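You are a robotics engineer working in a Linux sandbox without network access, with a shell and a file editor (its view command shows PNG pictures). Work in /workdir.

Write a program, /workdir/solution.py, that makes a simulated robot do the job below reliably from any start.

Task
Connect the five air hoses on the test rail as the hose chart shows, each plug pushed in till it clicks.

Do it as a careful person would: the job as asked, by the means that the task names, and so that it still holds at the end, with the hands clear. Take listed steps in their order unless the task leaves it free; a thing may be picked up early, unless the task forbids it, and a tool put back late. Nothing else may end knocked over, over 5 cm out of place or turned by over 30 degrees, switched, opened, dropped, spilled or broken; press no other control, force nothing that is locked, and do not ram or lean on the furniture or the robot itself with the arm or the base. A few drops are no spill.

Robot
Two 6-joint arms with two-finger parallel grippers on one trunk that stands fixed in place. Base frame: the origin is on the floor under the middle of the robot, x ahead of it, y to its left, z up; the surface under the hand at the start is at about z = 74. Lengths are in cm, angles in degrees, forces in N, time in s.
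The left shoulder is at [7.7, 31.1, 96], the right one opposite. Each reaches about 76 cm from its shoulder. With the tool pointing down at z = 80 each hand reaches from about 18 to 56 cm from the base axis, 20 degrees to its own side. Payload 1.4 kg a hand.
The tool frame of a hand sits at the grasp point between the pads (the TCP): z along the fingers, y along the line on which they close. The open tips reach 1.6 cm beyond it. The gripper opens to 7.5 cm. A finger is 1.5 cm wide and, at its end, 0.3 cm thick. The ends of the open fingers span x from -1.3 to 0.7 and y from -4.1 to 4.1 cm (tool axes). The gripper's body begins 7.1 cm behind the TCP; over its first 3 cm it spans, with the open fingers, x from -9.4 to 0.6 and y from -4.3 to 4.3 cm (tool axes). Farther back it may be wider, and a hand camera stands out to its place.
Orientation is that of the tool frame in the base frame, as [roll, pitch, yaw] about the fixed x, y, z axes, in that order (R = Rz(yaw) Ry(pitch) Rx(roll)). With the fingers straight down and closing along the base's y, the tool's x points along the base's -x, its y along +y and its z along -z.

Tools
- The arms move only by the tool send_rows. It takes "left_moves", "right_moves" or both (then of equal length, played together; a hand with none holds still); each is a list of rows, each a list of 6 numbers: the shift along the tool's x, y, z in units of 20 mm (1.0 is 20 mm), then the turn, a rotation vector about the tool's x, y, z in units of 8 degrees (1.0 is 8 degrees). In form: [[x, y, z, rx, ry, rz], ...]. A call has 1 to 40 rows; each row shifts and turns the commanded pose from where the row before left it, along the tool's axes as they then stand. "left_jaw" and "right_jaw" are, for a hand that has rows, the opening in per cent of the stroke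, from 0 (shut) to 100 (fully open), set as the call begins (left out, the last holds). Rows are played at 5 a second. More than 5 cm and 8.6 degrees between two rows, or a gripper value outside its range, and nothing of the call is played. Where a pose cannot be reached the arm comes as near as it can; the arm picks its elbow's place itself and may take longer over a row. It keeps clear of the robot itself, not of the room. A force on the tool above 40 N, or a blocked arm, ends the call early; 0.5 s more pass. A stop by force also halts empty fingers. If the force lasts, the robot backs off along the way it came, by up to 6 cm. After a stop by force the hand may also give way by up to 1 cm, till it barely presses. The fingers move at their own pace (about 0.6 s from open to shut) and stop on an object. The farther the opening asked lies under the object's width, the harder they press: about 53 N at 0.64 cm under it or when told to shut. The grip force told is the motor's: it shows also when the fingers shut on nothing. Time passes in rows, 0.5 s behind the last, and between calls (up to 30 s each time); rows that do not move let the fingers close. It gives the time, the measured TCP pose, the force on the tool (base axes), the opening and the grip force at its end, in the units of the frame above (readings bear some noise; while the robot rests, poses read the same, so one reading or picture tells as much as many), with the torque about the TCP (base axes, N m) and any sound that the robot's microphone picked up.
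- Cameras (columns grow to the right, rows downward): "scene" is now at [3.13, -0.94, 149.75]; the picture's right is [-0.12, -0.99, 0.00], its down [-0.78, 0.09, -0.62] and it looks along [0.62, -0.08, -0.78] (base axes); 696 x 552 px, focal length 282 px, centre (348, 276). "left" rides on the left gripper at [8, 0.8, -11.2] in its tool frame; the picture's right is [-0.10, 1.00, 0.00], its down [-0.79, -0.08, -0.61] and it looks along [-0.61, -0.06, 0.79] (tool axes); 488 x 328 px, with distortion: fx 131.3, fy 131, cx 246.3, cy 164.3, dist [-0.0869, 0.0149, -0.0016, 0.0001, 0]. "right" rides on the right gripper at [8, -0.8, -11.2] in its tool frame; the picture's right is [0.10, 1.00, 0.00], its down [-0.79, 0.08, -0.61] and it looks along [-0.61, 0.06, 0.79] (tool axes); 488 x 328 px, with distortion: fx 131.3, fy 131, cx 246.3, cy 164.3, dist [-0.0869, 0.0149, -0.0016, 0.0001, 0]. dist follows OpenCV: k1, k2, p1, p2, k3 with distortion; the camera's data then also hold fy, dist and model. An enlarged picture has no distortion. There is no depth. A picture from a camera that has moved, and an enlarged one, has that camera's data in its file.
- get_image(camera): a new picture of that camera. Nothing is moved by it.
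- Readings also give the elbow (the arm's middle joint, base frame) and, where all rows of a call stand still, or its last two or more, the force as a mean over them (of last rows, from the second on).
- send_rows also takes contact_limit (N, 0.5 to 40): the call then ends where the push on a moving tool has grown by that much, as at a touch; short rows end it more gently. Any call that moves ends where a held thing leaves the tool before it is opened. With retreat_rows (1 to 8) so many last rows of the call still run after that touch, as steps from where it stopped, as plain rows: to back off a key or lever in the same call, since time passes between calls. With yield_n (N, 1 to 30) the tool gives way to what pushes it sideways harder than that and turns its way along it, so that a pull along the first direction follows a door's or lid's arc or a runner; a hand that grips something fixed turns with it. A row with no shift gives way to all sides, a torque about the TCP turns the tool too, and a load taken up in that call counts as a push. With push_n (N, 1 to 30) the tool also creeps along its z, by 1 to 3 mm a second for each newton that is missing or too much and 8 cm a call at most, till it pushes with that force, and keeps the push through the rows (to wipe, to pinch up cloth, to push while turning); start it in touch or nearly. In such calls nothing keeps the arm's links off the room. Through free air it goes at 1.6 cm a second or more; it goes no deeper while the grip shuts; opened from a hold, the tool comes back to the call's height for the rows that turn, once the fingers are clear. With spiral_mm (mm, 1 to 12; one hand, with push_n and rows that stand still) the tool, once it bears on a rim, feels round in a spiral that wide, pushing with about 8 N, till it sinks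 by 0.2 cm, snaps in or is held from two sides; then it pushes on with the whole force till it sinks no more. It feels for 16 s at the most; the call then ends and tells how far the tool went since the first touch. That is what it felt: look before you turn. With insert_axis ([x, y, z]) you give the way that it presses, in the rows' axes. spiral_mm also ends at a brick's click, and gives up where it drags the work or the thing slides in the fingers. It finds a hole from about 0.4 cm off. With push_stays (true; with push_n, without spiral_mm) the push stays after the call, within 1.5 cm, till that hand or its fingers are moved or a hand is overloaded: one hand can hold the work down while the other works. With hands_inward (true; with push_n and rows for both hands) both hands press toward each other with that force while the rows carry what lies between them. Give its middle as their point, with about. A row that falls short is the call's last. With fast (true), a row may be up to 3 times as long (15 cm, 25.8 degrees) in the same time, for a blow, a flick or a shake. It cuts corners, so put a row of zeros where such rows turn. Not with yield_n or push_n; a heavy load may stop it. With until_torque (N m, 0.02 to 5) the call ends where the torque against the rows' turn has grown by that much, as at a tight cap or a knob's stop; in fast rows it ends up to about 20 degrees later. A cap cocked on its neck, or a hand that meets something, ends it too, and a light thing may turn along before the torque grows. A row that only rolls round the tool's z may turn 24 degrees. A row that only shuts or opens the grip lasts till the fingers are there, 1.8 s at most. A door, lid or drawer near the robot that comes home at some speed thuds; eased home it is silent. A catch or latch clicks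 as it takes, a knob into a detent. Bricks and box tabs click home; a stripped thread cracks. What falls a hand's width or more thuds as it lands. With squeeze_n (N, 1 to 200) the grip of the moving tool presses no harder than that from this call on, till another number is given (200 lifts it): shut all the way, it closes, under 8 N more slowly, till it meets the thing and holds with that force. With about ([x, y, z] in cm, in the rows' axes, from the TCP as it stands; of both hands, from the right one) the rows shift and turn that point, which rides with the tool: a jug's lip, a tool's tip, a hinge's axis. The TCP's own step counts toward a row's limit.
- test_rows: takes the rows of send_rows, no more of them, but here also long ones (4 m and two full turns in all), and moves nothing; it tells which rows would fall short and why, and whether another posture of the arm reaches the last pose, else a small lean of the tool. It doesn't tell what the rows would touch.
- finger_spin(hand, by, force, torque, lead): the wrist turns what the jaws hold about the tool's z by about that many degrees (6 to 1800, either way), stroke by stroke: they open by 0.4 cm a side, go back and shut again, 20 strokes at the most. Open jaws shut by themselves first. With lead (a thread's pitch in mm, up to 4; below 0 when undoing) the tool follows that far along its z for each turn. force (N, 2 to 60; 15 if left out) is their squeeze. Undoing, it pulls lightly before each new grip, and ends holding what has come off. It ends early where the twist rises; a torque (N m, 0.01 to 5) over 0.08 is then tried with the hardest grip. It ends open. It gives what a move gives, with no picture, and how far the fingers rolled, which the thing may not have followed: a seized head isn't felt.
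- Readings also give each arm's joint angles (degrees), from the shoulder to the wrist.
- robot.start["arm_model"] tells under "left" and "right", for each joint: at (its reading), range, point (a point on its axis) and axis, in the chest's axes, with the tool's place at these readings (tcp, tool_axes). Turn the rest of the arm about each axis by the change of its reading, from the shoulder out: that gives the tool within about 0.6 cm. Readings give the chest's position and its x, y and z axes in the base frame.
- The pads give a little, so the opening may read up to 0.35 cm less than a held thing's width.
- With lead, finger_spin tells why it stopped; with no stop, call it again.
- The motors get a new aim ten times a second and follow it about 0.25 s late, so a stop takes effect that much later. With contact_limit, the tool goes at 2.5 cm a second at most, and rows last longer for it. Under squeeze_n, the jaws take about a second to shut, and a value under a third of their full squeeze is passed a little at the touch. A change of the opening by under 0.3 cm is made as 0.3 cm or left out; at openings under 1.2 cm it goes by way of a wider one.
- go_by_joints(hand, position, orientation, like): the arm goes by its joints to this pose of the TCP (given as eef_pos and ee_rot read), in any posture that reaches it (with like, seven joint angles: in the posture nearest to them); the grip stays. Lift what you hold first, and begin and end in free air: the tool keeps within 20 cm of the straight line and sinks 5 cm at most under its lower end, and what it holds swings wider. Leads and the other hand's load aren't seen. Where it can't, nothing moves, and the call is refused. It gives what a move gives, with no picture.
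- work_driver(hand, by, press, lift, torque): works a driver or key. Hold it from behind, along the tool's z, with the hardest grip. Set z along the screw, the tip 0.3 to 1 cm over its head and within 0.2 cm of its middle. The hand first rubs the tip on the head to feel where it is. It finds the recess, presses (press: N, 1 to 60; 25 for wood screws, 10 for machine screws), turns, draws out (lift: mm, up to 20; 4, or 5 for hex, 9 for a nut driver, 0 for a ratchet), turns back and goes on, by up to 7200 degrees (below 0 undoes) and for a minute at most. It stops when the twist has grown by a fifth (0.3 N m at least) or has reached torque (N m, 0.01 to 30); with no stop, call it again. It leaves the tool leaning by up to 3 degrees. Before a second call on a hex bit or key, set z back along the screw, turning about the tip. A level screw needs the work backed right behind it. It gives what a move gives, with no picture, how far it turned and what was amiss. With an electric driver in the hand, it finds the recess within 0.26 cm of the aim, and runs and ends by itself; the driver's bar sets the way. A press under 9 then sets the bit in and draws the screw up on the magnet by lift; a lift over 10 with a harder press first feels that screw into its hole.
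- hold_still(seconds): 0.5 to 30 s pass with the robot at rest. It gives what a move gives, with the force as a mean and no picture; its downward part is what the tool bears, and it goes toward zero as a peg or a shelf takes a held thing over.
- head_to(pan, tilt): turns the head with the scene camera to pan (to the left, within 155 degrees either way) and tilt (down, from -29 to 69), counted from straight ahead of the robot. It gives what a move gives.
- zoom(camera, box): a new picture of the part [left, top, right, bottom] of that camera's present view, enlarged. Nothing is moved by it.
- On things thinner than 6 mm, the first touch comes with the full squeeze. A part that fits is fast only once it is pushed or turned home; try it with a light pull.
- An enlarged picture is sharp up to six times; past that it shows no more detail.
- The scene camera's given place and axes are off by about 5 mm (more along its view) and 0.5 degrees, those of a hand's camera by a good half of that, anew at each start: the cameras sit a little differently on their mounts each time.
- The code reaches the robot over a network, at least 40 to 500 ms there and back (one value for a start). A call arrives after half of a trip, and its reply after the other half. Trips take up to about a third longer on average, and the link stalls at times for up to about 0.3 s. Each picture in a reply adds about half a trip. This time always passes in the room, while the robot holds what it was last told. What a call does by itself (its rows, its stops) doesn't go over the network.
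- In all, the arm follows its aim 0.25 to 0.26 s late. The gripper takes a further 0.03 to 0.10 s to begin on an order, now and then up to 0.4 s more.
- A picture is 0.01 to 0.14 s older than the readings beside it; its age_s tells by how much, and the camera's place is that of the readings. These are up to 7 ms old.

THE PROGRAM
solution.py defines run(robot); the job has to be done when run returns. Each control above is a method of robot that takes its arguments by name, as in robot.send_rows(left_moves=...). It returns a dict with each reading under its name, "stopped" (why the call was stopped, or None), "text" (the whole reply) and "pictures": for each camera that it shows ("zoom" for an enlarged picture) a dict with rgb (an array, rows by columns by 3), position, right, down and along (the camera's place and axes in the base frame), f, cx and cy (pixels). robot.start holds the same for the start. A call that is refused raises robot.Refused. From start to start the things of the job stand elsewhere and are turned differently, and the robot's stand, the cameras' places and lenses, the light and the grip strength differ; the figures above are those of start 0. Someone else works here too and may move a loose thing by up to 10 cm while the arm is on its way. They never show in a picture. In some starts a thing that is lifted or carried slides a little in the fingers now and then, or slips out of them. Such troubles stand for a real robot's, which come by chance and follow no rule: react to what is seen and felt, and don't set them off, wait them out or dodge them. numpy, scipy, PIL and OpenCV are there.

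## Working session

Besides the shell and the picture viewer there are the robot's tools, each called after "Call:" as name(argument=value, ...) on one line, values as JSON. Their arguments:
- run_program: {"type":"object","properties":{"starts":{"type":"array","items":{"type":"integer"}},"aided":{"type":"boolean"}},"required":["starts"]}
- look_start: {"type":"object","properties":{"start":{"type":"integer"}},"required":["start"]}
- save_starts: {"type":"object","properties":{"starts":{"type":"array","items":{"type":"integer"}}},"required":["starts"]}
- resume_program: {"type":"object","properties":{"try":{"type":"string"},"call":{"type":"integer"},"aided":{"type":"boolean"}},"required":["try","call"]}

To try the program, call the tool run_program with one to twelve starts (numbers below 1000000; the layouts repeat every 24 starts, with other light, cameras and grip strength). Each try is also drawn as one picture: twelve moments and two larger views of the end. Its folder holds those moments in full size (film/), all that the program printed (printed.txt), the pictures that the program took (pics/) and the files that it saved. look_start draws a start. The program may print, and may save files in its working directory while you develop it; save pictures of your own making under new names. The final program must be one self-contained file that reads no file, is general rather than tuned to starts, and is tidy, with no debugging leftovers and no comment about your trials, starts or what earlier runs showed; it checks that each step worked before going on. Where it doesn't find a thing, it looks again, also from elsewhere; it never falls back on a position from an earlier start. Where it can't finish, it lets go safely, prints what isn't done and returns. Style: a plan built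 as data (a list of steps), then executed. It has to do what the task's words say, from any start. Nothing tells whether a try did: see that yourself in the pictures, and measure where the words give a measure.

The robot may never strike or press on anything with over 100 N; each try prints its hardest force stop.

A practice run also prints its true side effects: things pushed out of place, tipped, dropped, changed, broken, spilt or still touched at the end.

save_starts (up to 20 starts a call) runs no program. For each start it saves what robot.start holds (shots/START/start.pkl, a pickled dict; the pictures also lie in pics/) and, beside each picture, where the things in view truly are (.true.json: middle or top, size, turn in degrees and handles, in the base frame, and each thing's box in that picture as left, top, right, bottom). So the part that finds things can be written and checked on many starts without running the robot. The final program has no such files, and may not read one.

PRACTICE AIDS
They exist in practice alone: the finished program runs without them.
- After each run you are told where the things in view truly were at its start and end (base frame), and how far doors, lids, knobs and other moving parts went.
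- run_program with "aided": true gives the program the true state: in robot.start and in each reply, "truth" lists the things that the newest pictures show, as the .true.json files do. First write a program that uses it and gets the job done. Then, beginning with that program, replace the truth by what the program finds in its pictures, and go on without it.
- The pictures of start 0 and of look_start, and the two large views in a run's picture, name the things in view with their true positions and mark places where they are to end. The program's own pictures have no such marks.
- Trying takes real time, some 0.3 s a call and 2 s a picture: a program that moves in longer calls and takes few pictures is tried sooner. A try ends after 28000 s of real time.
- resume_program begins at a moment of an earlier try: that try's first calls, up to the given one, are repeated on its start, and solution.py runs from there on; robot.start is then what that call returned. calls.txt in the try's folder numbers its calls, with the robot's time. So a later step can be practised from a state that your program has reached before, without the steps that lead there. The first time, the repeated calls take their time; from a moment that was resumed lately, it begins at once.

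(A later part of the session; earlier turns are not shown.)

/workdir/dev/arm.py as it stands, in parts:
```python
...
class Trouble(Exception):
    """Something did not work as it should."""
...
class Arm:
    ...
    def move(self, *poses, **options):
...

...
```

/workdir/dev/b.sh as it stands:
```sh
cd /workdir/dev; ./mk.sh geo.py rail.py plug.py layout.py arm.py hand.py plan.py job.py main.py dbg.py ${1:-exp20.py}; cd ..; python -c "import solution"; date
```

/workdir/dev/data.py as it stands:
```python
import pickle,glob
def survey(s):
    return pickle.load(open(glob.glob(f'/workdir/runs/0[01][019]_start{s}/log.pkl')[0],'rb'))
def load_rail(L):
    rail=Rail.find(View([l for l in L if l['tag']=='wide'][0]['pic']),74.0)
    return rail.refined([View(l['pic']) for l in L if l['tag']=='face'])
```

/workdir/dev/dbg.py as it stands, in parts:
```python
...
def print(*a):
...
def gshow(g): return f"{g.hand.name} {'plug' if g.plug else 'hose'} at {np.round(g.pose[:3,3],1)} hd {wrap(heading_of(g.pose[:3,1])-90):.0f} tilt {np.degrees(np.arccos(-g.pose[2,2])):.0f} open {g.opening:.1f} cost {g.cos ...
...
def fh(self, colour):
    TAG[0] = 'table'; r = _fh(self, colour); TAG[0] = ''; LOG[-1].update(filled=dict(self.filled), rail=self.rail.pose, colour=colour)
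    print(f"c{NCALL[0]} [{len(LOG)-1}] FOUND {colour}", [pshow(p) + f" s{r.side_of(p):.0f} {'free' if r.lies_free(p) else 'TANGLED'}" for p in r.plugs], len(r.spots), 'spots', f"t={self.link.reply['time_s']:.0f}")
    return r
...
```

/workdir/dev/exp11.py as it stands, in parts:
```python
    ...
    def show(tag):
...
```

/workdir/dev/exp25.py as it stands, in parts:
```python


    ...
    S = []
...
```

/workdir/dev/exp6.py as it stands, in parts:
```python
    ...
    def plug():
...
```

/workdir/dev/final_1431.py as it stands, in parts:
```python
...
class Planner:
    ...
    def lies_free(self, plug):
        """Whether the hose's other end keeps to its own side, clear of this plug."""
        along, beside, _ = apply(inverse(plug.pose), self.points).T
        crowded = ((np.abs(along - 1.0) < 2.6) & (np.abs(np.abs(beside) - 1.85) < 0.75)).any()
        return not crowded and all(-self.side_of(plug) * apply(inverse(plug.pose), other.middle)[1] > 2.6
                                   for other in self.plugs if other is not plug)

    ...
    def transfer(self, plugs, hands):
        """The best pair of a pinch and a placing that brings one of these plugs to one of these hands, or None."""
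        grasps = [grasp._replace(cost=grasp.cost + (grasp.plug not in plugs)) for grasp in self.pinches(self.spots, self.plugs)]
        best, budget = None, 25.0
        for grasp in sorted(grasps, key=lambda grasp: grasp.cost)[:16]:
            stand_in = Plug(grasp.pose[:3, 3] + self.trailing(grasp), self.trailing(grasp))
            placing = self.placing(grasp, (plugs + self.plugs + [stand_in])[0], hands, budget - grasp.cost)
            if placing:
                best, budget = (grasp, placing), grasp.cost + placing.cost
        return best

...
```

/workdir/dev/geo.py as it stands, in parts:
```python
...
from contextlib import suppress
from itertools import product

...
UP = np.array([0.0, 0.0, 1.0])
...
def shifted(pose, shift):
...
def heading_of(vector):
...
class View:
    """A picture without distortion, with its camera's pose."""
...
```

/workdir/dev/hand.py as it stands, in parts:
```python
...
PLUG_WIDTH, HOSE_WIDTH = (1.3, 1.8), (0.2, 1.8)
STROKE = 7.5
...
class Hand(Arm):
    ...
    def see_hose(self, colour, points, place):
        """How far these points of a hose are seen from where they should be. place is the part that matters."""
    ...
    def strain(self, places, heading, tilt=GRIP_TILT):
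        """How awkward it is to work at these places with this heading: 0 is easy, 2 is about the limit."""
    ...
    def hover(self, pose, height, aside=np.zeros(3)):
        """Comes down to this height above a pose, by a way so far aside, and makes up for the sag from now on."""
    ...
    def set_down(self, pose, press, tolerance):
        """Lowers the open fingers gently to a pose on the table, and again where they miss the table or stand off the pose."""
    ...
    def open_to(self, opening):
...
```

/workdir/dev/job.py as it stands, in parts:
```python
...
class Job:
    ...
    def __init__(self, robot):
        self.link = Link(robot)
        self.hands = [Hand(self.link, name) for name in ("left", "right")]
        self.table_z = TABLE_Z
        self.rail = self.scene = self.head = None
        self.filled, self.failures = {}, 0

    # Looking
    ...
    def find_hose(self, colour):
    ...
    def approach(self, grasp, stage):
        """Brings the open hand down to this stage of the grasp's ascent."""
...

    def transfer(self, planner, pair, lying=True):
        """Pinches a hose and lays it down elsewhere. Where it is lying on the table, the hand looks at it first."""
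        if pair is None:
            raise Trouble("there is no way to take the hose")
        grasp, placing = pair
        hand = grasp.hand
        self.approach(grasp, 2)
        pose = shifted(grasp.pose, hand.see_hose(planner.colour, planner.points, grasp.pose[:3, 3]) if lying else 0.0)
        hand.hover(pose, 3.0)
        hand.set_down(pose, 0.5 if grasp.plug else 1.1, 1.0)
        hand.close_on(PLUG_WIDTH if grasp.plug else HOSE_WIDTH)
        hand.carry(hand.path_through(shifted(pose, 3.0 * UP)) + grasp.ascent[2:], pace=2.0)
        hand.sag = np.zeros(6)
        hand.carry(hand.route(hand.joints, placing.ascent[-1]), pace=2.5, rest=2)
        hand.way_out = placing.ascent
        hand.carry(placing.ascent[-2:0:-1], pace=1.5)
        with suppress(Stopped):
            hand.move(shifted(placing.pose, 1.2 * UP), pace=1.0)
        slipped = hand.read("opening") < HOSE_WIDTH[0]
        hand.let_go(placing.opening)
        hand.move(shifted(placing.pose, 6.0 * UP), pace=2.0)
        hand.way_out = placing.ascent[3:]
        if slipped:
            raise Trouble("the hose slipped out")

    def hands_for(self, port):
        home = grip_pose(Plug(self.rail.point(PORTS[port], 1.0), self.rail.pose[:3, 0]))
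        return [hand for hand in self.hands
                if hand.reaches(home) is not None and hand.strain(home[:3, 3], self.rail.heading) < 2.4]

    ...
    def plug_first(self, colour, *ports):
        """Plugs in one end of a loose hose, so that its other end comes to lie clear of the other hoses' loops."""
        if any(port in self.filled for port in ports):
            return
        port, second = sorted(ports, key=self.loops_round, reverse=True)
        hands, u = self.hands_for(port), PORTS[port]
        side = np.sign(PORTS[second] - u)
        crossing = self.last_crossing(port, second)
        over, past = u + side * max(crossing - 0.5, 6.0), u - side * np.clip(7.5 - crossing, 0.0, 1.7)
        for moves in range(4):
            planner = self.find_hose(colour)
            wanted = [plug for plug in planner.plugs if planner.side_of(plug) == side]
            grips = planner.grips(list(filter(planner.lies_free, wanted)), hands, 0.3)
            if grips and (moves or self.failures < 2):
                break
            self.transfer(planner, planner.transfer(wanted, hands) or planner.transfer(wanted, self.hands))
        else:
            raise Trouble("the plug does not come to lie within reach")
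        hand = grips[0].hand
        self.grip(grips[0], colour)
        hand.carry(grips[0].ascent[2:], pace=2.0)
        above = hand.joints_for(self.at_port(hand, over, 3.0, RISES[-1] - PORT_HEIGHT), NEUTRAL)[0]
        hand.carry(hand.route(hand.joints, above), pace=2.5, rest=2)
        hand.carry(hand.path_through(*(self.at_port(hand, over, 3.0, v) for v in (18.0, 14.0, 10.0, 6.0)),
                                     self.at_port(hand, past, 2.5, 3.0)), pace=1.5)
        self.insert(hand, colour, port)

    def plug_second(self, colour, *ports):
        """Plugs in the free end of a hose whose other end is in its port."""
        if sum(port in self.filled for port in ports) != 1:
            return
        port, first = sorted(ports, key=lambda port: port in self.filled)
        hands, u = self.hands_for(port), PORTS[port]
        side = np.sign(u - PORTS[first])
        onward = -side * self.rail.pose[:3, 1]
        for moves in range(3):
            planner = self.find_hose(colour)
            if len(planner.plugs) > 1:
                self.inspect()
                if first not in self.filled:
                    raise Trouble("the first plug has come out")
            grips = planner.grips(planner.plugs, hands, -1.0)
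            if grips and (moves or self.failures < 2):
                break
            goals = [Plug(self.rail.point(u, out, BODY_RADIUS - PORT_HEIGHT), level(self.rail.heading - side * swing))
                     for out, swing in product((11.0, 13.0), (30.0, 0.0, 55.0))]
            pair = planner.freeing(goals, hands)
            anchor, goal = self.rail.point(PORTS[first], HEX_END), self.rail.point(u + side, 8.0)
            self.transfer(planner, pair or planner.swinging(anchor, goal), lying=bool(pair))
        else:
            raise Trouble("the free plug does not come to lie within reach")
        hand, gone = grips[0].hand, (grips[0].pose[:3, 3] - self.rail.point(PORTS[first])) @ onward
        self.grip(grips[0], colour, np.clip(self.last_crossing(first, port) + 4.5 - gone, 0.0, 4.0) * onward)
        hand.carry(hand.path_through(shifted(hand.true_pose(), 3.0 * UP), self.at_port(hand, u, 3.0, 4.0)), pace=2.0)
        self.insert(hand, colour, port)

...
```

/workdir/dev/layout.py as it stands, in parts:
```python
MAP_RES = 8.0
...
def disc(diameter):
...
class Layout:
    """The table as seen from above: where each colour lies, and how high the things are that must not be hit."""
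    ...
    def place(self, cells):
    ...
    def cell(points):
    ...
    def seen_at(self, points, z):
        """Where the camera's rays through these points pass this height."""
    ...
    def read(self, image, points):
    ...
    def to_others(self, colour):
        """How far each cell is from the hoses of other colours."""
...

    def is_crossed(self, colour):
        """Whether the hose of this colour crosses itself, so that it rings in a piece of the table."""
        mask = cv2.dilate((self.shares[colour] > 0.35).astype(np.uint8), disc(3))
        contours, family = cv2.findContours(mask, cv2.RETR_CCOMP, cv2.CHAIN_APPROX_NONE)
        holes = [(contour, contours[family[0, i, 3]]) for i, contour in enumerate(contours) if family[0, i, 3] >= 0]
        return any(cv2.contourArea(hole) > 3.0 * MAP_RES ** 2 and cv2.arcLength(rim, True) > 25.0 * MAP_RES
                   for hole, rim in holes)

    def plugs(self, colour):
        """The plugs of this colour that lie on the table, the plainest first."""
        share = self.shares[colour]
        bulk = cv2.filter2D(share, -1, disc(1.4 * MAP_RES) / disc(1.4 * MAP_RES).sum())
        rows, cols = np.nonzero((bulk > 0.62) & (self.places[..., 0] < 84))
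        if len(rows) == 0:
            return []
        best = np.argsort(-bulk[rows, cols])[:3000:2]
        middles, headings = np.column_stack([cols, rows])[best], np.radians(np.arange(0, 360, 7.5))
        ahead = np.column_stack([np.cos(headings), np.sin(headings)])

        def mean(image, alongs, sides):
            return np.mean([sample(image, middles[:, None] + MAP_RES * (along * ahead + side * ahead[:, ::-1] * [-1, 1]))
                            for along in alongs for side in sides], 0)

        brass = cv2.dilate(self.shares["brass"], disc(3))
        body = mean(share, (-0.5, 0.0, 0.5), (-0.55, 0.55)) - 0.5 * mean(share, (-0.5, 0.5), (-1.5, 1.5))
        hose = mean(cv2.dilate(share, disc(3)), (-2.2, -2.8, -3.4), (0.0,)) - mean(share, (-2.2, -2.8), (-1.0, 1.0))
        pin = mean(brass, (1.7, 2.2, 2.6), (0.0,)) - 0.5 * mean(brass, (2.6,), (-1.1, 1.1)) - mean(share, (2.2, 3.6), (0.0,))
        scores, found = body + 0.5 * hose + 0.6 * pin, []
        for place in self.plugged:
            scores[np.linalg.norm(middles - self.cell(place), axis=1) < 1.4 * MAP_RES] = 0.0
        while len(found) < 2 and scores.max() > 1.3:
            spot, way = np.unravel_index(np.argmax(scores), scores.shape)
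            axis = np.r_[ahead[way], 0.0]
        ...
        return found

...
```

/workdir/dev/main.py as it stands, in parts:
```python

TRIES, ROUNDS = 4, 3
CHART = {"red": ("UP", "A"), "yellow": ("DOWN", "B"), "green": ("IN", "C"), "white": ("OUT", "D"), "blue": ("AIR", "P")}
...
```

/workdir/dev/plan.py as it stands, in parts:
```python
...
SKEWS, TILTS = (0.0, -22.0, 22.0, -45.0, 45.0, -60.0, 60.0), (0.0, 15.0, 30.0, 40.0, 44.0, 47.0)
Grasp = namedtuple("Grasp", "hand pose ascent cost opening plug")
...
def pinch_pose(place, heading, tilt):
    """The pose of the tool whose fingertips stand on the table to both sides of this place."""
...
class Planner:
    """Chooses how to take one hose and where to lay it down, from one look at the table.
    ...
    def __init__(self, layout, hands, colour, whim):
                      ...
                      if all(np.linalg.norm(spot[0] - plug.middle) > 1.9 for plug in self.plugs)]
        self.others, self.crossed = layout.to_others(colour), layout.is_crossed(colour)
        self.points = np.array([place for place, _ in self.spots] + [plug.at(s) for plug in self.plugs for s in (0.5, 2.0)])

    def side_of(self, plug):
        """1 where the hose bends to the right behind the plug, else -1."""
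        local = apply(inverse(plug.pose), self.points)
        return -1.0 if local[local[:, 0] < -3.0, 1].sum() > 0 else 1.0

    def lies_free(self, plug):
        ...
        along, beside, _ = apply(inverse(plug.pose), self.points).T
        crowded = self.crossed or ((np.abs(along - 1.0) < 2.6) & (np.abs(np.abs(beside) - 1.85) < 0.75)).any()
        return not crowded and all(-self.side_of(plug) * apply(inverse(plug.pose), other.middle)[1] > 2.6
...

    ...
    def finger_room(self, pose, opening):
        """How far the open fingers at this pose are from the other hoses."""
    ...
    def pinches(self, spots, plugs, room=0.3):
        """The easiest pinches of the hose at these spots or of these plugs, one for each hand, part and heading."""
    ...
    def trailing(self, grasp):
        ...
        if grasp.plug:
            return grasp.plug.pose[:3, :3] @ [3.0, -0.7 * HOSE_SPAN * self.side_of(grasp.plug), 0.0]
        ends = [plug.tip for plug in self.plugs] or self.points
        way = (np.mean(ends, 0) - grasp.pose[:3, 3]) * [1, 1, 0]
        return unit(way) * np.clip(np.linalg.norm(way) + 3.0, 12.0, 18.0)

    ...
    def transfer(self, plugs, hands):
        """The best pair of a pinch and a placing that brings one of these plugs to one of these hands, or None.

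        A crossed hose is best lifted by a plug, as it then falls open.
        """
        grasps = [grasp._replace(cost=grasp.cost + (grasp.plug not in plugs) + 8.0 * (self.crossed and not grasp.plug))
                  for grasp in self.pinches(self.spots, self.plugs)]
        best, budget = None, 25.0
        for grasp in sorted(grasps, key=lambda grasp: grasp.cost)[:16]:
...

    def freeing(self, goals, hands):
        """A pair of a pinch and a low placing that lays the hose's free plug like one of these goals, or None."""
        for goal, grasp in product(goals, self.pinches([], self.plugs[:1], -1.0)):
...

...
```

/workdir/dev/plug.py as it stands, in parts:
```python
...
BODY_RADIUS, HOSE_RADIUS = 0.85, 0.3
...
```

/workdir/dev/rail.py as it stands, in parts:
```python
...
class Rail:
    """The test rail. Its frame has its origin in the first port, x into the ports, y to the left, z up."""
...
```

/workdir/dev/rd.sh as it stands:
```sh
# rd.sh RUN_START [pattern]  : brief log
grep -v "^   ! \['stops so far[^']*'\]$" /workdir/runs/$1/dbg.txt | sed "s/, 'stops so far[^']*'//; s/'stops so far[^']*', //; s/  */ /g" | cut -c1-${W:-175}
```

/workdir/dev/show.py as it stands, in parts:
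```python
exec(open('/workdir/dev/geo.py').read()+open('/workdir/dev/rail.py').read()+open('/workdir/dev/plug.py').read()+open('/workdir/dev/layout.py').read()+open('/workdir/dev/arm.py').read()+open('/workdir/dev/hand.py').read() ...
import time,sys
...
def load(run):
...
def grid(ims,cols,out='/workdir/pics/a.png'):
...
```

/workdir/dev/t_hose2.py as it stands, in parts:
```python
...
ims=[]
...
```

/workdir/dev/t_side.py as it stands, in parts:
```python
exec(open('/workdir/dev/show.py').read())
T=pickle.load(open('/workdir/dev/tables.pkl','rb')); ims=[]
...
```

View /workdir/pics/a.png

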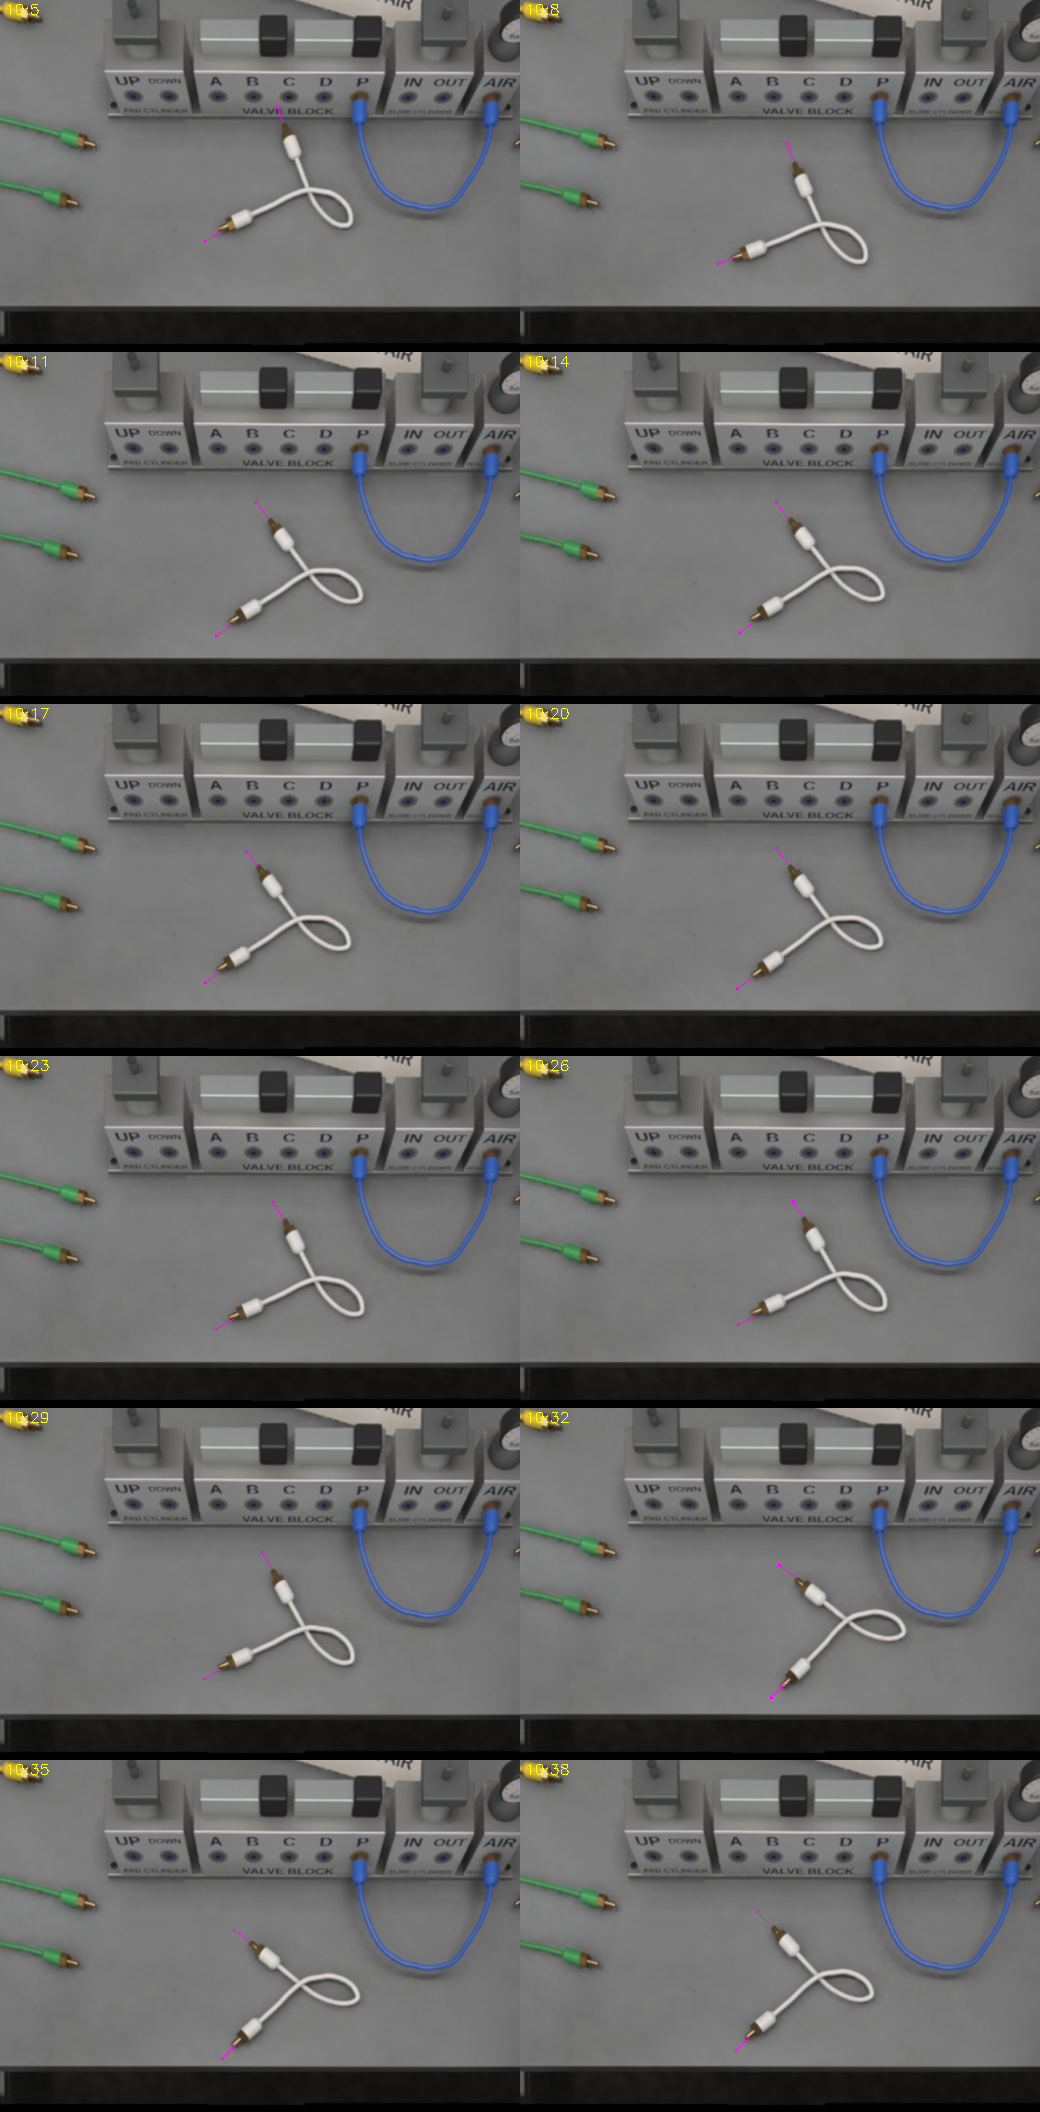

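```bash
cd /workdir; python3 - <<'E'
def sub(f,a,b):
    s=open(f).read(); assert s.count(a)==1,(f,a); open(f,'w').write(s.replace(a,b))
sub('dev/plan.py','''        """1 where the hose bends to the right behind the plug, else -1."""
''','''        """1 where the hose bends to the right behind the plug, else -1."""
        if self.crossed and len(self.plugs) == 2:
            return 1.0 if np.cross(plug.axis, self.plugs[0].axis + self.plugs[1].axis)[2] > 0 else -1.0
''')
sub('dev/plan.py','''        """The best pair of a pinch and a placing that brings one of these plugs to one of these hands, or None.

        A crossed hose is best lifted by a plug, as it then falls open.
        """
        grasps = [grasp._replace(cost=grasp.cost + (grasp.plug not in plugs) + 8.0 * (self.crossed and not grasp.plug))
                  for grasp in self.pinches(self.spots, self.plugs)]
''','''        """The best pair of a pinch and a placing that brings one of these plugs to one of these hands, or None."""
        grasps = [grasp._replace(cost=grasp.cost + (grasp.plug not in plugs) * (9.0 if self.crossed else 1.0))
                  for grasp in self.pinches(self.spots, self.plugs)]
''')
sub('dev/plan.py','''        crowded = self.crossed or ((np.abs(along - 1.0) < 2.6)''','''        crowded = ((np.abs(along - 1.0) < 2.6)''')
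sub('dev/job.py','''        self.filled, self.failures = {}, 0
''','''        self.filled, self.failures, self.upper_side = {}, 0, 1.0
''')
sub('dev/job.py','''    def hands_for(self, port):
''','''    def uncross(self, planner):
        """Lifts a crossed hose by a plug. It falls open only where that plug's leg is the upper one, so the two take turns."""
        wanted = [plug for plug in planner.plugs if planner.side_of(plug) == self.upper_side]
        pair = planner.transfer(wanted, self.hands)
        if pair and pair[0].plug in wanted:
            self.upper_side = -self.upper_side
        self.transfer(planner, pair)

    def hands_for(self, port):
''')
sub('dev/job.py','''        for moves in range(4):
            planner = self.find_hose(colour)
            wanted =''','''        for moves in range(5):
            planner = self.find_hose(colour)
            if planner.crossed:
                self.uncross(planner)
                continue
            wanted =''')
sub('dev/dbg.py',"len(r.spots), 'spots',","len(r.spots), 'spots', 'CROSSED' * r.crossed,")
E
bash dev/b.sh exp25.py
```

```text
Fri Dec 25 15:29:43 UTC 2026
```

Call:
resume_program(try="043_start110", call=104, aided=true)

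```text
start 110: the program ran to its end; ended at 949 s after 370 calls; force stops 0; side effects: none; picture: runs/048_start110/film.png
truly, at the start (base frame, cm): red air hose middle [48.1, -41.7, 74.5]; red plug middle [40.3, -36.5, 74.8], turned 32.0 degrees; red plug middle [46.7, -32.4, 74.8], turned 33.0 degrees; yellow air hose middle [67.0, 38.4, 74.5]; yellow plug middle [69.0, 29.2, 74.8], turned 168.0 degrees; yellow plug middle [61.5, 30.8, 74.8], turned 168.0 degrees; green air hose middle [44.8, 33.2, 74.5]; green plug middle [45.8, 23.9, 74.8], turned 163.0 degrees; green plug middle [38.6, 26.1, 74.8], turned 163.0 degrees; white air hose middle [64.6, -38.0, 74.5]; white plug middle [65.6, -28.6, 74.8], turned 18.0 degrees; blue air hose middle [33.9, -10.8, 74.5]; blue plug middle [43.0, -8.3, 74.8], turned -99.0 degrees; blue plug middle [41.8, -15.8, 74.8], turned -99.0 degrees
truly, at the end (base frame, cm): red air hose middle [48.1, -41.7, 74.5]; red plug middle [40.3, -36.5, 74.8], turned 32.0 degrees; red plug middle [46.7, -32.4, 74.8], turned 33.0 degrees; yellow air hose middle [67.0, 38.4, 74.5]; yellow plug middle [69.0, 29.2, 74.8], turned 168.0 degrees; yellow plug middle [61.5, 30.8, 74.8], turned 168.0 degrees; green air hose middle [44.8, 33.2, 74.5]; green plug middle [45.8, 23.9, 74.8], turned 162.0 degrees; green plug middle [38.5, 26.0, 74.8], turned 162.0 degrees; white air hose middle [47.4, 46.9, 74.9]; white plug middle [52.4, 41.7, 74.8], turned -143.0 degrees; white plug middle [56.9, 46.9, 74.9], turned -80.0 degrees; blue air hose middle [40.2, -18.3, 77.8]; blue plug middle [48.1, -10.5, 78.5], turned -89.0 degrees; blue plug middle [48.0, -26.3, 78.5], turned -92.0 degrees
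plug_first white OUT D: the plug does not come to lie within reach
plug_first white OUT D: the plug does not come to lie within reach
plug_first white OUT D: the plug does not come to lie within reach
plug_first white OUT D: the plug does not come to lie within reach
```

```bash
cd /workdir; W=175 bash dev/rd.sh 048_start110 | grep -E "FOUND|TRANSFER|TAKE|plug_" | head -14; cat > dev/t_seq.py <<'E'
exec(open('/workdir/dev/show.py').read())
# t_seq.py RUN [max] [colour]: crops of the table maps round the hose
L=pickle.load(open(f'/workdir/runs/{sys.argv[1]}/log.pkl','rb')); ims=[]
for i,l in enumerate(L):
    if l['tag']=='table' and 'colour' in l and len(ims)<int(sys.argv[2]) and (len(sys.argv)<4 or l['colour']==sys.argv[3]):
        vs=[]
        for k in (i-1,i):
            p=dict(L[k]['pic']); p['rgb']=cv2.imdecode(p['rgb'],1); vs.append(View(p))
        lay=Layout(vs,Rail(l['rail']),l['filled']); pl=Planner(lay,[],l['colour'],0)
        mid=lay.cell(pl.points.mean(0)).astype(int); x0,y0=np.clip(mid-105,0,[576-210,1024-210])
        im=np.ascontiguousarray(np.clip(lay.rgb[y0:y0+210,x0:x0+210]*120,0,255).astype(np.uint8).transpose(1,0,2)[::-1,::-1])
        cv2.putText(im,f"{i} {'X'*pl.crossed}",(2,12),0,0.45,(255,255,0),1); ims.append(im)
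grid(ims,6)
E
python3 dev/t_seq.py 048_start110 12
```

```text
c20 [5] FOUND white ['[46.41 -1.3 75.1 ] 23 90 s1 TANGLED', '[36.2 5.36 75.1 ] 120 90 s-1 TANGLED'] 20 spots CROSSED t=211
c20 TRANSFER left plug at [44.8 -1.6 75.7] hd 0 tilt 47 open 4.8 cost 3.4 -> at [43. 1.5 75.7] hd -59 tilt 47 open 4.8 cost 0.9 trail [ 4.81 -3.77] | ['[46.0, -2.3, 74.8] 20 9
c37 [8] FOUND white ['[47.61 9.17 75.1 ] 30 90 s-1 TANGLED', '[44.48 0.4 75.1 ] -45 90 s1 TANGLED'] 20 spots CROSSED t=252
c37 TRANSFER left plug at [46.1 8.6 75.7] hd 8 tilt 47 open 4.8 cost 5.5 -> at [55. 48. 75.7] hd 8 tilt 47 open 4.8 cost 0.9 trail [-0.06 6.11] | ['[44.0, -0.5, 74.8] -41 90',
c54 [11] FOUND white ['[56.85 48.5 75.1 ] 0 90 s-1 TANGLED', '[51.18 43.76 75.1 ] -60 90 s1 TANGLED'] 19 spots CROSSED t=291
c54 TRANSFER left plug at [50.4 45.1 75.8] hd -60 tilt 40 open 4.0 cost 2.0 -> at [47.5 46.5 75.8] hd 12 tilt 40 open 4.0 cost 0.2 trail [-3.11 -5.26] | ['[50.9, 42.1, 74.8] -
c71 [14] FOUND white ['[48.2 46.47 75.1 ] 15 90 s1 TANGLED', '[40.53 53.95 75.1 ] 105 90 s-1 TANGLED'] 19 spots CROSSED t=327
c71 TRANSFER left plug at [40.7 53.2 75.9] hd 105 tilt 15 open 4.0 cost 0.8 -> at [44.5 43.5 75.9] hd 9 tilt 15 open 4.0 cost 0.9 trail [-5.92 1.52] | ['[47.5, 45.0, 74.8] 16 
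c88 [17] FOUND white ['[46.09 44.36 75.1 ] 7 90 s-1 TANGLED', '[41.77 39.7 75.1 ] -53 90 s1 TANGLED'] 20 spots CROSSED t=363
c88 TRANSFER left plug at [41.3 40.3 75.9] hd -52 tilt 15 open 4.0 cost 1.2 -> at [46. 45. 75.9] hd 8 tilt 15 open 4.0 cost 0.4 trail [-2.39 -5.62] | ['[41.3, 38.6, 74.8] -48 
plug_first white OUT D: the plug does not come to lie within reach
c107 [20] FOUND white ['[46.16 46.58 75.1 ] 23 90 s1 TANGLED', '[39.26 53.34 75.1 ] 98 90 s-1 TANGLED'] 20 spots CROSSED t=400
c107 TRANSFER left plug at [39.4 52.1 75.9] hd 98 tilt 30 open 4.0 cost 0.8 -> at [44.5 43.5 75.9] hd 2 tilt 30 open 4.0 cost 1.0 trail [-5.67 2.28] | ['[45.5, 45.1, 74.8] 22 
c124 [23] FOUND white ['[41.55 40.01 75.1 ] -60 90 s1 TANGLED', '[46.6 44.12 75.1 ] 0 90 s-1 TANGLED'] 20 spots CROSSED t=437
```

View /workdir/pics/a.png

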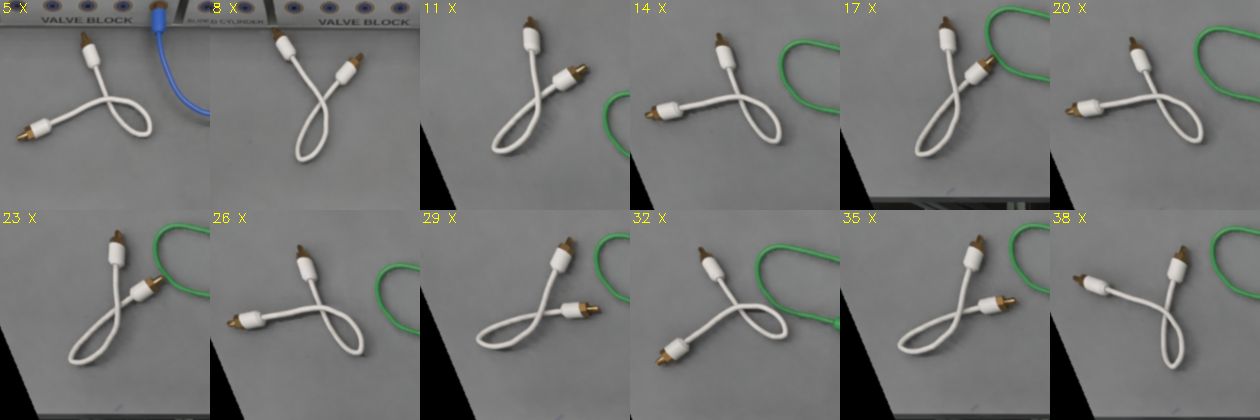

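```bash
cd /workdir; head -20 dev/geo.py; python3 - <<'E'
def sub(f,a,b):
    s=open(f).read(); assert s.count(a)==1,(f,a); open(f,'w').write(s.replace(a,b))
s=open('dev/layout.py').read()
a=s.index('    def is_crossed'); b=s.index('    def plugs(self')
open('dev/layout.py','w').write(s[:a]+'''    def eye_of(self, colour):
        """The middle of the ring that the hose of this colour makes where it crosses itself, or None."""
        mask = cv2.dilate((self.shares[colour] > 0.35).astype(np.uint8), disc(3))
        contours, family = cv2.findContours(mask, cv2.RETR_CCOMP, cv2.CHAIN_APPROX_NONE)
        for i, hole in enumerate(contours):
            rim = family[0, i, 3]
            if rim >= 0 and cv2.contourArea(hole) > 3.0 * MAP_RES ** 2 and cv2.arcLength(contours[rim], True) > 25.0 * MAP_RES:
                return self.seen_at(self.place(hole[:, 0].mean(0)), self.rail.table_z + HOSE_RADIUS)
        return None

'''+s[b:])
sub('dev/plan.py','''        self.others, self.crossed = layout.to_others(colour), layout.is_crossed(colour)
''','''        self.others, self.eye = layout.to_others(colour), layout.eye_of(colour)
        self.crossed = self.eye is not None
''')
sub('dev/plan.py','''    def freeing(self, goals, hands):
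''','''    def spreading(self):
        """How shut fingers can stand in the eye of a crossed hose, so that they part its legs as they open. Or None."""
        along, grasps = heading_of(self.points.mean(0) - self.eye), []
        for hand, back, tilt in product(self.hands, (0.0, 180.0), TILTS[:4]):
            pose = pinch_pose(self.eye - HOSE_RADIUS * UP, along + back, tilt)
            ascent = self.ascent(hand, pose, 2.5) if self.finger_room(pose, STROKE) > 0.3 else None
            if ascent:
                grasps.append(Grasp(hand, pose, ascent, hand.strain(self.eye, along + back, tilt), 0.0, None))
        return min(grasps, key=lambda grasp: grasp.cost, default=None)

    def freeing(self, goals, hands):
''')
sub('dev/job.py','''        self.filled, self.failures, self.upper_side = {}, 0, 1.0
''','''        self.filled, self.failures, self.ways = {}, 0, cycle((0.0, 1.0, 0.0, -1.0))
''')
s=open('dev/job.py').read()
a=s.index('    def uncross'); b=s.index('    def hands_for')
open('dev/job.py','w').write(s[:a]+'''    def uncross(self, planner):
        """Parts the legs of a crossed hose: in turn by spreading its eye, and by lifting the one plug or the other."""
        side = next(self.ways)
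        grasp = None if side else planner.spreading()
        if grasp is None:
            wanted = [plug for plug in planner.plugs if planner.side_of(plug) == side]
            return self.transfer(planner, planner.transfer(wanted, self.hands))
        pose = self.straddle(planner, grasp)
        grasp.hand.open_to(STROKE)
        grasp.hand.open_to(HOSE_WIDTH[1])
        grasp.hand.move(shifted(pose, 6.0 * UP), pace=2.0)

'''+s[b:])
sub('dev/job.py','''    def transfer(self, planner, pair, lying=True):
        """Pinches a hose and lays it down elsewhere. Where it is lying on the table, the hand looks at it first."""
        if pair is None:
            raise Trouble("there is no way to take the hose")
        grasp, placing = pair
        hand = grasp.hand
        self.approach(grasp, 2)
        pose = shifted(grasp.pose, hand.see_hose(planner.colour, planner.points, grasp.pose[:3, 3]) if lying else 0.0)
        hand.hover(pose, 3.0)
        hand.set_down(pose, 0.5 if grasp.plug else 1.1, 1.0)
''','''    def straddle(self, planner, grasp, lying=True):
        """Sets the fingers down at a hose, and tells where. If it is lying on the table, the hand looks at it first."""
        hand = grasp.hand
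        self.approach(grasp, 2)
        pose = shifted(grasp.pose, hand.see_hose(planner.colour, planner.points, grasp.pose[:3, 3]) if lying else 0.0)
        hand.hover(pose, 3.0)
        hand.set_down(pose, 0.5 if grasp.plug else 1.1, 1.0)
        return pose

    def transfer(self, planner, pair, lying=True):
        """Pinches a hose and lays it down elsewhere."""
        if pair is None:
            raise Trouble("there is no way to take the hose")
        grasp, placing = pair
        hand, pose = grasp.hand, self.straddle(planner, grasp, lying)
''')
sub('dev/geo.py','from itertools import product','from itertools import cycle, product')
open('dev/dbg.py','a').write('''_spr = Planner.spreading
def spr(self):
    g = _spr(self); print('SPREAD', g and gshow(g)); return g
Planner.spreading = spr
''')
E
sed -i "s/^TRIES, ROUNDS = 4, 3/TRIES, ROUNDS = 4, 3/" dev/main.py; sed -i '3i TRIES = 1' dev/exp25.py; bash dev/b.sh exp25.py
```

```text
"""Connects the five air hoses on the test rail as the hose chart shows.

The head's camera finds the rail and the hoses. A hose that lies out of reach is first laid down where a hand can
grip its plug. The hand's camera then steers the pin to the port by the print on the rail, and the plug is rocked in
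until it clicks. Lengths are in cm, headings and tilts in degrees, joint angles in radians.
"""
import re
from collections import namedtuple
from contextlib import suppress
from itertools import product

import numpy as np
import cv2
from scipy.optimize import least_squares
from scipy.spatial.transform import Rotation

UP = np.array([0.0, 0.0, 1.0])


def unit(v):
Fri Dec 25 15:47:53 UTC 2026
```

Call:
resume_program(try="043_start110", call=104, aided=true)

```text
start 110: the program ran to its end; ended at 444 s after 138 calls; force stops 0; side effects: none; picture: runs/049_start110/film.png
truly, at the start (base frame, cm): red air hose middle [48.1, -41.7, 74.5]; red plug middle [40.3, -36.5, 74.8], turned 32.0 degrees; red plug middle [46.7, -32.4, 74.8], turned 33.0 degrees; yellow air hose middle [67.0, 38.4, 74.5]; yellow plug middle [69.0, 29.2, 74.8], turned 168.0 degrees; yellow plug middle [61.5, 30.8, 74.8], turned 168.0 degrees; green air hose middle [44.8, 33.2, 74.5]; green plug middle [45.8, 23.9, 74.8], turned 163.0 degrees; green plug middle [38.6, 26.1, 74.8], turned 163.0 degrees; white air hose middle [64.6, -38.0, 74.5]; white plug middle [65.6, -28.6, 74.8], turned 18.0 degrees; blue air hose middle [33.9, -10.8, 74.5]; blue plug middle [43.0, -8.3, 74.8], turned -99.0 degrees; blue plug middle [41.8, -15.8, 74.8], turned -99.0 degrees
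truly, at the end (base frame, cm): red air hose middle [48.1, -41.7, 74.5]; red plug middle [40.3, -36.5, 74.8], turned 32.0 degrees; red plug middle [46.7, -32.4, 74.8], turned 33.0 degrees; yellow air hose middle [67.0, 38.4, 74.5]; yellow plug middle [69.0, 29.2, 74.8], turned 168.0 degrees; yellow plug middle [61.5, 30.8, 74.8], turned 168.0 degrees; green air hose middle [44.8, 33.2, 74.5]; green plug middle [45.8, 23.9, 74.8], turned 163.0 degrees; green plug middle [38.6, 26.1, 74.8], turned 163.0 degrees; white air hose middle [40.3, -13.5, 78.7]; white plug middle [48.1, -6.3, 78.5], turned -90.0 degrees; white plug middle [48.1, -20.5, 78.5], turned -90.0 degrees; blue air hose middle [40.2, -18.3, 77.7]; blue plug middle [48.1, -10.5, 78.5], turned -89.0 degrees; blue plug middle [48.0, -26.2, 78.5], turned -92.0 degrees
```

```bash
cd /workdir; W=175 bash dev/rd.sh 049_start110 | grep -E "FOUND|TRANSFER|TAKE|plug_|SPREAD|hose score|!" | head -24; python3 dev/t_seq.py 049_start110 12
```

```text
c20 [5] FOUND white ['[46.41 -1.3 75.1 ] 23 90 s1 TANGLED', '[36.2 5.36 75.1 ] 120 90 s-1 TANGLED'] 19 spots CROSSED t=211
SPREAD right hose at [38.3 -6.9 75.9] hd 71 tilt 30 open 0.0 cost 0.3
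 [6] hose score 0.75 shift [ 0.2 1. -0.2]
c34 [8] FOUND white ['[40.73 2.23 75.1 ] 45 90 s1 TANGLED', '[37.48 2.8 75.1 ] 128 90 s-1 TANGLED'] 19 spots CROSSED t=235
c34 TRANSFER left plug at [37.7 2.3 75.9] hd -30 tilt 30 open 4.8 cost 10.0 -> at [43. 7.5 75.9] hd -90 tilt 30 open 4.8 cost 1.6 trail [-6.05 -0.86] | ['[40.3, 1.4, 74.8] 44 
 [9] hose score 0.87 shift [ 0. -0.2 0.2]
c51 [11] FOUND white ['[42.25 9.72 75.1 ] 90 90 s-1 free', '[39.14 9.92 75.1 ] 53 90 s1 free'] 20 spots t=273
c51 TAKE white right plug at [42.2 8.1 75.9] hd 90 tilt 40 open 3.6 cost 1.1 | ['[38.9, 9.0, 74.8] 53 90', '[41.8, 9.0, 74.8] 87 90']
 ! ['heard: snap']
c83 [22] FOUND white ['[ 47.11 -16.3 75.1 ] -30 90 s1 free'] 22 spots t=342
c83 TRANSFER left hose at [ 35.2 -14.2 75.8] hd -87 tilt 40 open 4.2 cost 3.3 -> at [ 35.8 -14.1 75.8] hd 9 tilt 40 open 4.2 cost 3.3 trail [16.72 -3.81] | ['[46.7, -17.2, 74.
c99 [24] FOUND white ['[43.11 -5.33 75.1 ] 30 90 s1 free'] 19 spots t=374
c99 TAKE white right plug at [41.7 -6.2 75.9] hd 30 tilt 40 open 3.6 cost 0.0 | ['[42.9, -6.4, 74.8] 29 90', '[48.1, -20.5, 78.5] 0 90'] [0.01 1.19 0. ]
 ! ['heard: snap']
```

View /workdir/pics/a.png

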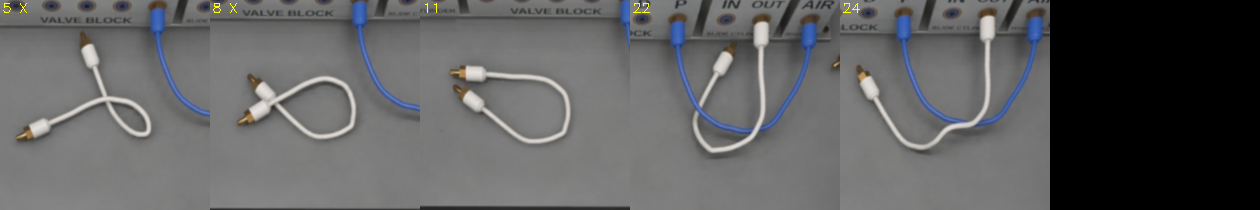

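```bash
cd /workdir; python3 - <<'E'
def sub(f,a,b):
    s=open(f).read(); assert s.count(a)==1,(f,a); open(f,'w').write(s.replace(a,b))
sub('dev/job.py','cycle((0.0, 1.0, 0.0, -1.0))','cycle((0.0, 1.0, -1.0))')
sub('dev/plan.py','''        ends = [plug.tip for plug in self.plugs] or self.points
''','''        ends = [plug.tip for plug in self.plugs] or 2.2 * self.points - 1.2 * grasp.pose[:3, 3]
''')
sub('dev/job.py','''            pair = planner.freeing(goals, hands)
''','''            pair = planner.freeing(goals, hands) if self.failures < 3 else None
''')
E
sed -i 's/^TRIES = 1/TRIES = 6/' dev/exp25.py
echo "'043_start110', {'AIR':'blue','P':'blue','OUT':'white'}, [('plug_second','white')]" > dev/resume.txt; bash dev/b.sh exp25.py; cat dev/t_plan.py
```

```text
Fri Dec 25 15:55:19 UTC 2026
exec(open('show.py').read())
RP=pickle.load(open('/workdir/pics/rails.pkl','rb'))
FIRST={'blue':('AIR','P',-1),'red':('UP','A',1),'white':('OUT','D',-1),'green':('IN','C',-1),'yellow':('DOWN','B',1)}
for s in [int(a) for a in sys.argv[1:]] or range(24):
    L=survey(s); rail=Rail(RP[s]); t0=time.time(); H=fake_hands(s)
    for h in H: h.bias[6]=-1.0
    lay=Layout([View(l['pic']) for l in L if l['tag']=='table'],rail,[]); txt=''
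    def able_for(port):
        home=grip_pose(Plug(rail.point(PORTS[port],1.0),rail.pose[:3,0]))
        return [h for h in H if h.reaches(home) is not None and h.strain(home[:3,3],rail.heading)<2.4]
    for c in (['blue','red','white','green','yellow'] if len(able_for('IN'))==2 else ['blue','white','green','red','yellow']):
        port,second,side=FIRST[c]
        P=Planner(lay,H,c,0); able=able_for(port)
        want=[p for p in P.plugs if P.side_of(p)==side]
        g=P.grips(list(filter(P.lies_free,want)),able,0.3)
        txt+=f" | {c[0]}{len(able)}{len(want)}{'' if all(map(P.lies_free,want)) else 'T'} "
        if g: txt+='D'+g[0].hand.name[0]
        else:
            r=P.transfer(want,able)
            if r is None: txt+='NONE'
            else:
                g,pl=r; txt+=('h' if not g.plug else 'P' if g.plug in want else 'p')+g.hand.name[0]
                txt+=f" t{np.degrees(np.arccos(-g.pose[2,2])):.0f}"
                p=(want or P.plugs)[0]; m=p.carried(pl.pose@inverse(g.pose)); txt+=f" ({m.middle[0]:.0f},{m.middle[1]:.0f},{m.heading:.0f}) {pl.cost:.0f}"
        lay.shares[c]*=0
        a,b=PORTS[port],PORTS[second]; t=np.linspace(0,np.pi,60)
        pts=lay.cell(lay.seen_at(rail.point((a+b)/2+(a-b)/2*np.cos(t),3+8.5*np.sin(t)**0.7,-0.7),lay.z))
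        cv2.polylines(lay.shares[c],[np.round(pts).astype(np.int32)],False,1.0,5)
    print(s,txt,'%.0fs'%(time.time()-t0),flush=True)
```

Call:
resume_program(try="043_start110", call=136, aided=true)

```text
start 110: the program ran to its end; ended at 414 s after 118 calls; force stops 0; side effects: none; picture: runs/050_start110/film.png
truly, at the start (base frame, cm): red air hose middle [48.1, -41.7, 74.5]; red plug middle [40.3, -36.5, 74.8], turned 32.0 degrees; red plug middle [46.7, -32.4, 74.8], turned 33.0 degrees; yellow air hose middle [67.0, 38.4, 74.5]; yellow plug middle [69.0, 29.2, 74.8], turned 168.0 degrees; yellow plug middle [61.5, 30.8, 74.8], turned 168.0 degrees; green air hose middle [44.8, 33.2, 74.5]; green plug middle [45.8, 23.9, 74.8], turned 163.0 degrees; green plug middle [38.6, 26.1, 74.8], turned 163.0 degrees; white air hose middle [64.6, -38.0, 74.5]; white plug middle [65.6, -28.6, 74.8], turned 18.0 degrees; blue air hose middle [33.9, -10.8, 74.5]; blue plug middle [43.0, -8.3, 74.8], turned -99.0 degrees; blue plug middle [41.8, -15.8, 74.8], turned -99.0 degrees
truly, at the end (base frame, cm): red air hose middle [48.1, -41.7, 74.5]; red plug middle [40.3, -36.5, 74.8], turned 32.0 degrees; red plug middle [46.7, -32.4, 74.8], turned 33.0 degrees; yellow air hose middle [67.0, 38.4, 74.5]; yellow plug middle [69.0, 29.2, 74.8], turned 168.0 degrees; yellow plug middle [61.5, 30.8, 74.8], turned 168.0 degrees; green air hose middle [44.8, 33.2, 74.5]; green plug middle [45.8, 23.9, 74.8], turned 163.0 degrees; green plug middle [38.6, 26.1, 74.8], turned 163.0 degrees; white air hose middle [39.5, -18.8, 78.1]; white plug middle [48.1, -20.5, 78.5], turned -93.0 degrees; white plug middle [39.0, -8.4, 75.1],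 turned 14.0 degrees; blue air hose middle [39.4, -16.6, 77.1]; blue plug middle [48.1, -10.5, 78.5], turned -91.0 degrees; blue plug middle [43.5, -25.0, 75.1], turned -109.0 degrees
plug_second white OUT D: the fingers did not close on it
solution.py:1790: RuntimeWarning: invalid value encountered in arccos
  def gshow(g): return f"{g.hand.name} {'plug' if g.plug else 'hose'} at {np.round(g.pose[:3,3],1)} hd {wrap(heading_of(g.pose[:3,1])-90):.0f} tilt {np.degrees(np.arccos(-g.pose[2,2])):.0f} open {g.opening:.1f} cost {g.cost:.1f}"
plug_second white OUT D: the fingers did not close on it
plug_second white OUT D: the fingers did not close on it
plug_second white OUT D: there is no way to take the hose
plug_second white OUT D: there is no way to take the hose
plug_second white OUT D: there is no way to take the hose
```

```bash
cd /workdir; W=210 bash dev/rd.sh 050_start110 | tail -n +5 | head -50; python3 dev/t_seq.py 050_start110 12
```

```text
c20 [5] FOUND white ['[ 35.98 -10.45 75.1 ] 128 90 s-1 free'] 20 spots CROSSED t=276
c20 TRANSFER right plug at [ 36.2 -10.7 75.9] hd 128 tilt 0 open 4.0 cost 1.6 -> at [40. -4.4 75.9] hd 30 tilt 0 open 4.0 cost 1.6 trail [-6.05 -0.86] | ['[48.1, -20.5, 78.5] -1 90', '[35.5, -11.4, 75.1] 124 67
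 [6] hose score 0.72 shift [-2.4 1.8 0. ]
 closed 0.56 miss [-0.01 -0.08 0.15] [0.3, 0.4, 1.7]
plug_second white OUT D: the fingers did not close on it
c34 [8] FOUND white ['[ 35.9 -11.27 75.1 ] 135 90 s-1 free'] 20 spots CROSSED t=300
c34 TRANSFER left plug at [ 35.9 -11.6 75.8] hd -23 tilt 40 open 4.8 cost 2.0 -> at [39.3 -3.6 75.8] hd -103 tilt 40 open 4.8 cost 2.0 trail [-5.88 -1.64] | ['[48.1, -20.5, 78.5] -1 90', '[35.1, -11.8, 75.1] 12
 [9] hose score 0.89 shift [ 1.2 -0.4 0. ]
 closed 1.44 miss [ 0.13 0.01 -0.45] [-2.1, 2.5, 4.6]
c51 [11] FOUND white ['[37.82 -8.64 75.1 ] 120 90 s-1 free'] 23 spots CROSSED t=330
c51 TRANSFER right plug at [38. -8.9 75.9] hd 120 tilt 0 open 4.0 cost 1.9 -> at [40. -4.4 75.9] hd 30 tilt nan open 4.0 cost 1.9 trail [-6.11 -0.06] | ['[48.1, -20.5, 78.5] -1 90', '[37.1, -9.4, 75.2] 113 65']
 [12] hose score 0.66 shift [-2.6 2.2 0. ]
 closed 0.56 miss [-0.01 -0.19 0.18] [0.0, 0.7, 2.9]
plug_second white OUT D: the fingers did not close on it
c65 [14] FOUND white ['[36.61 -9.08 75.1 ] 128 90 s-1 free'] 21 spots CROSSED t=353
c65 TRANSFER right plug at [37.1 -9.7 75.9] hd 128 tilt 15 open 4.0 cost 2.4 -> at [39.6 -4.6 75.9] hd 30 tilt 15 open 4.0 cost 2.4 trail [-6.05 -0.86] | ['[48.1, -20.5, 78.5] -1 90', '[36.2, -10.1, 75.1] 118 6
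 [15] hose score 0.65 shift [-3. 2.6 0. ]
 closed 0.0 miss [ 0.08 -0.05 0.15] [-2.0, -0.5, 3.5]
plug_second white OUT D: the fingers did not close on it
c79 [17] FOUND white ['[36.82 -9.51 75.1 ] 120 90 s-1 free'] 20 spots CROSSED t=377
c79 TRANSFER right hose at [ 37.1 -23.4 75.9] hd 36 tilt 30 open 5.8 cost 4.5 -> at [ 37.3 -16.7 75.9] hd -9 tilt 30 open 5.8 cost 4.5 trail [-1.59 17.93] | ['[48.1, -20.5, 78.5] -1 90', '[36.3, -10.3, 75.1] 11
 closed 0.76 miss [-0.15 -0.15 0.22] [-1.8, -1.1, 6.6]
 ! ['heard: pop']
c96 [19] FOUND white ['[39.42 -7.71 75.1 ] 112 90 s-1 free', '[ 36.52 -21.75 75.1 ] 180 90 s1 free'] 14 spots t=402
plug_second white OUT D: there is no way to take the hose
c103 [24] FOUND white ['[39.42 -7.71 75.1 ] 112 90 s-1 free', '[ 36.53 -21.86 75.1 ] -173 90 s1 free'] 13 spots t=406
plug_second white OUT D: there is no way to take the hose
c110 [29] FOUND white ['[39.42 -7.71 75.1 ] 112 90 s-1 free', '[ 36.4 -21.75 75.1 ] 180 90 s1 free'] 13 spots t=410
plug_second white OUT D: there is no way to take the hose
```

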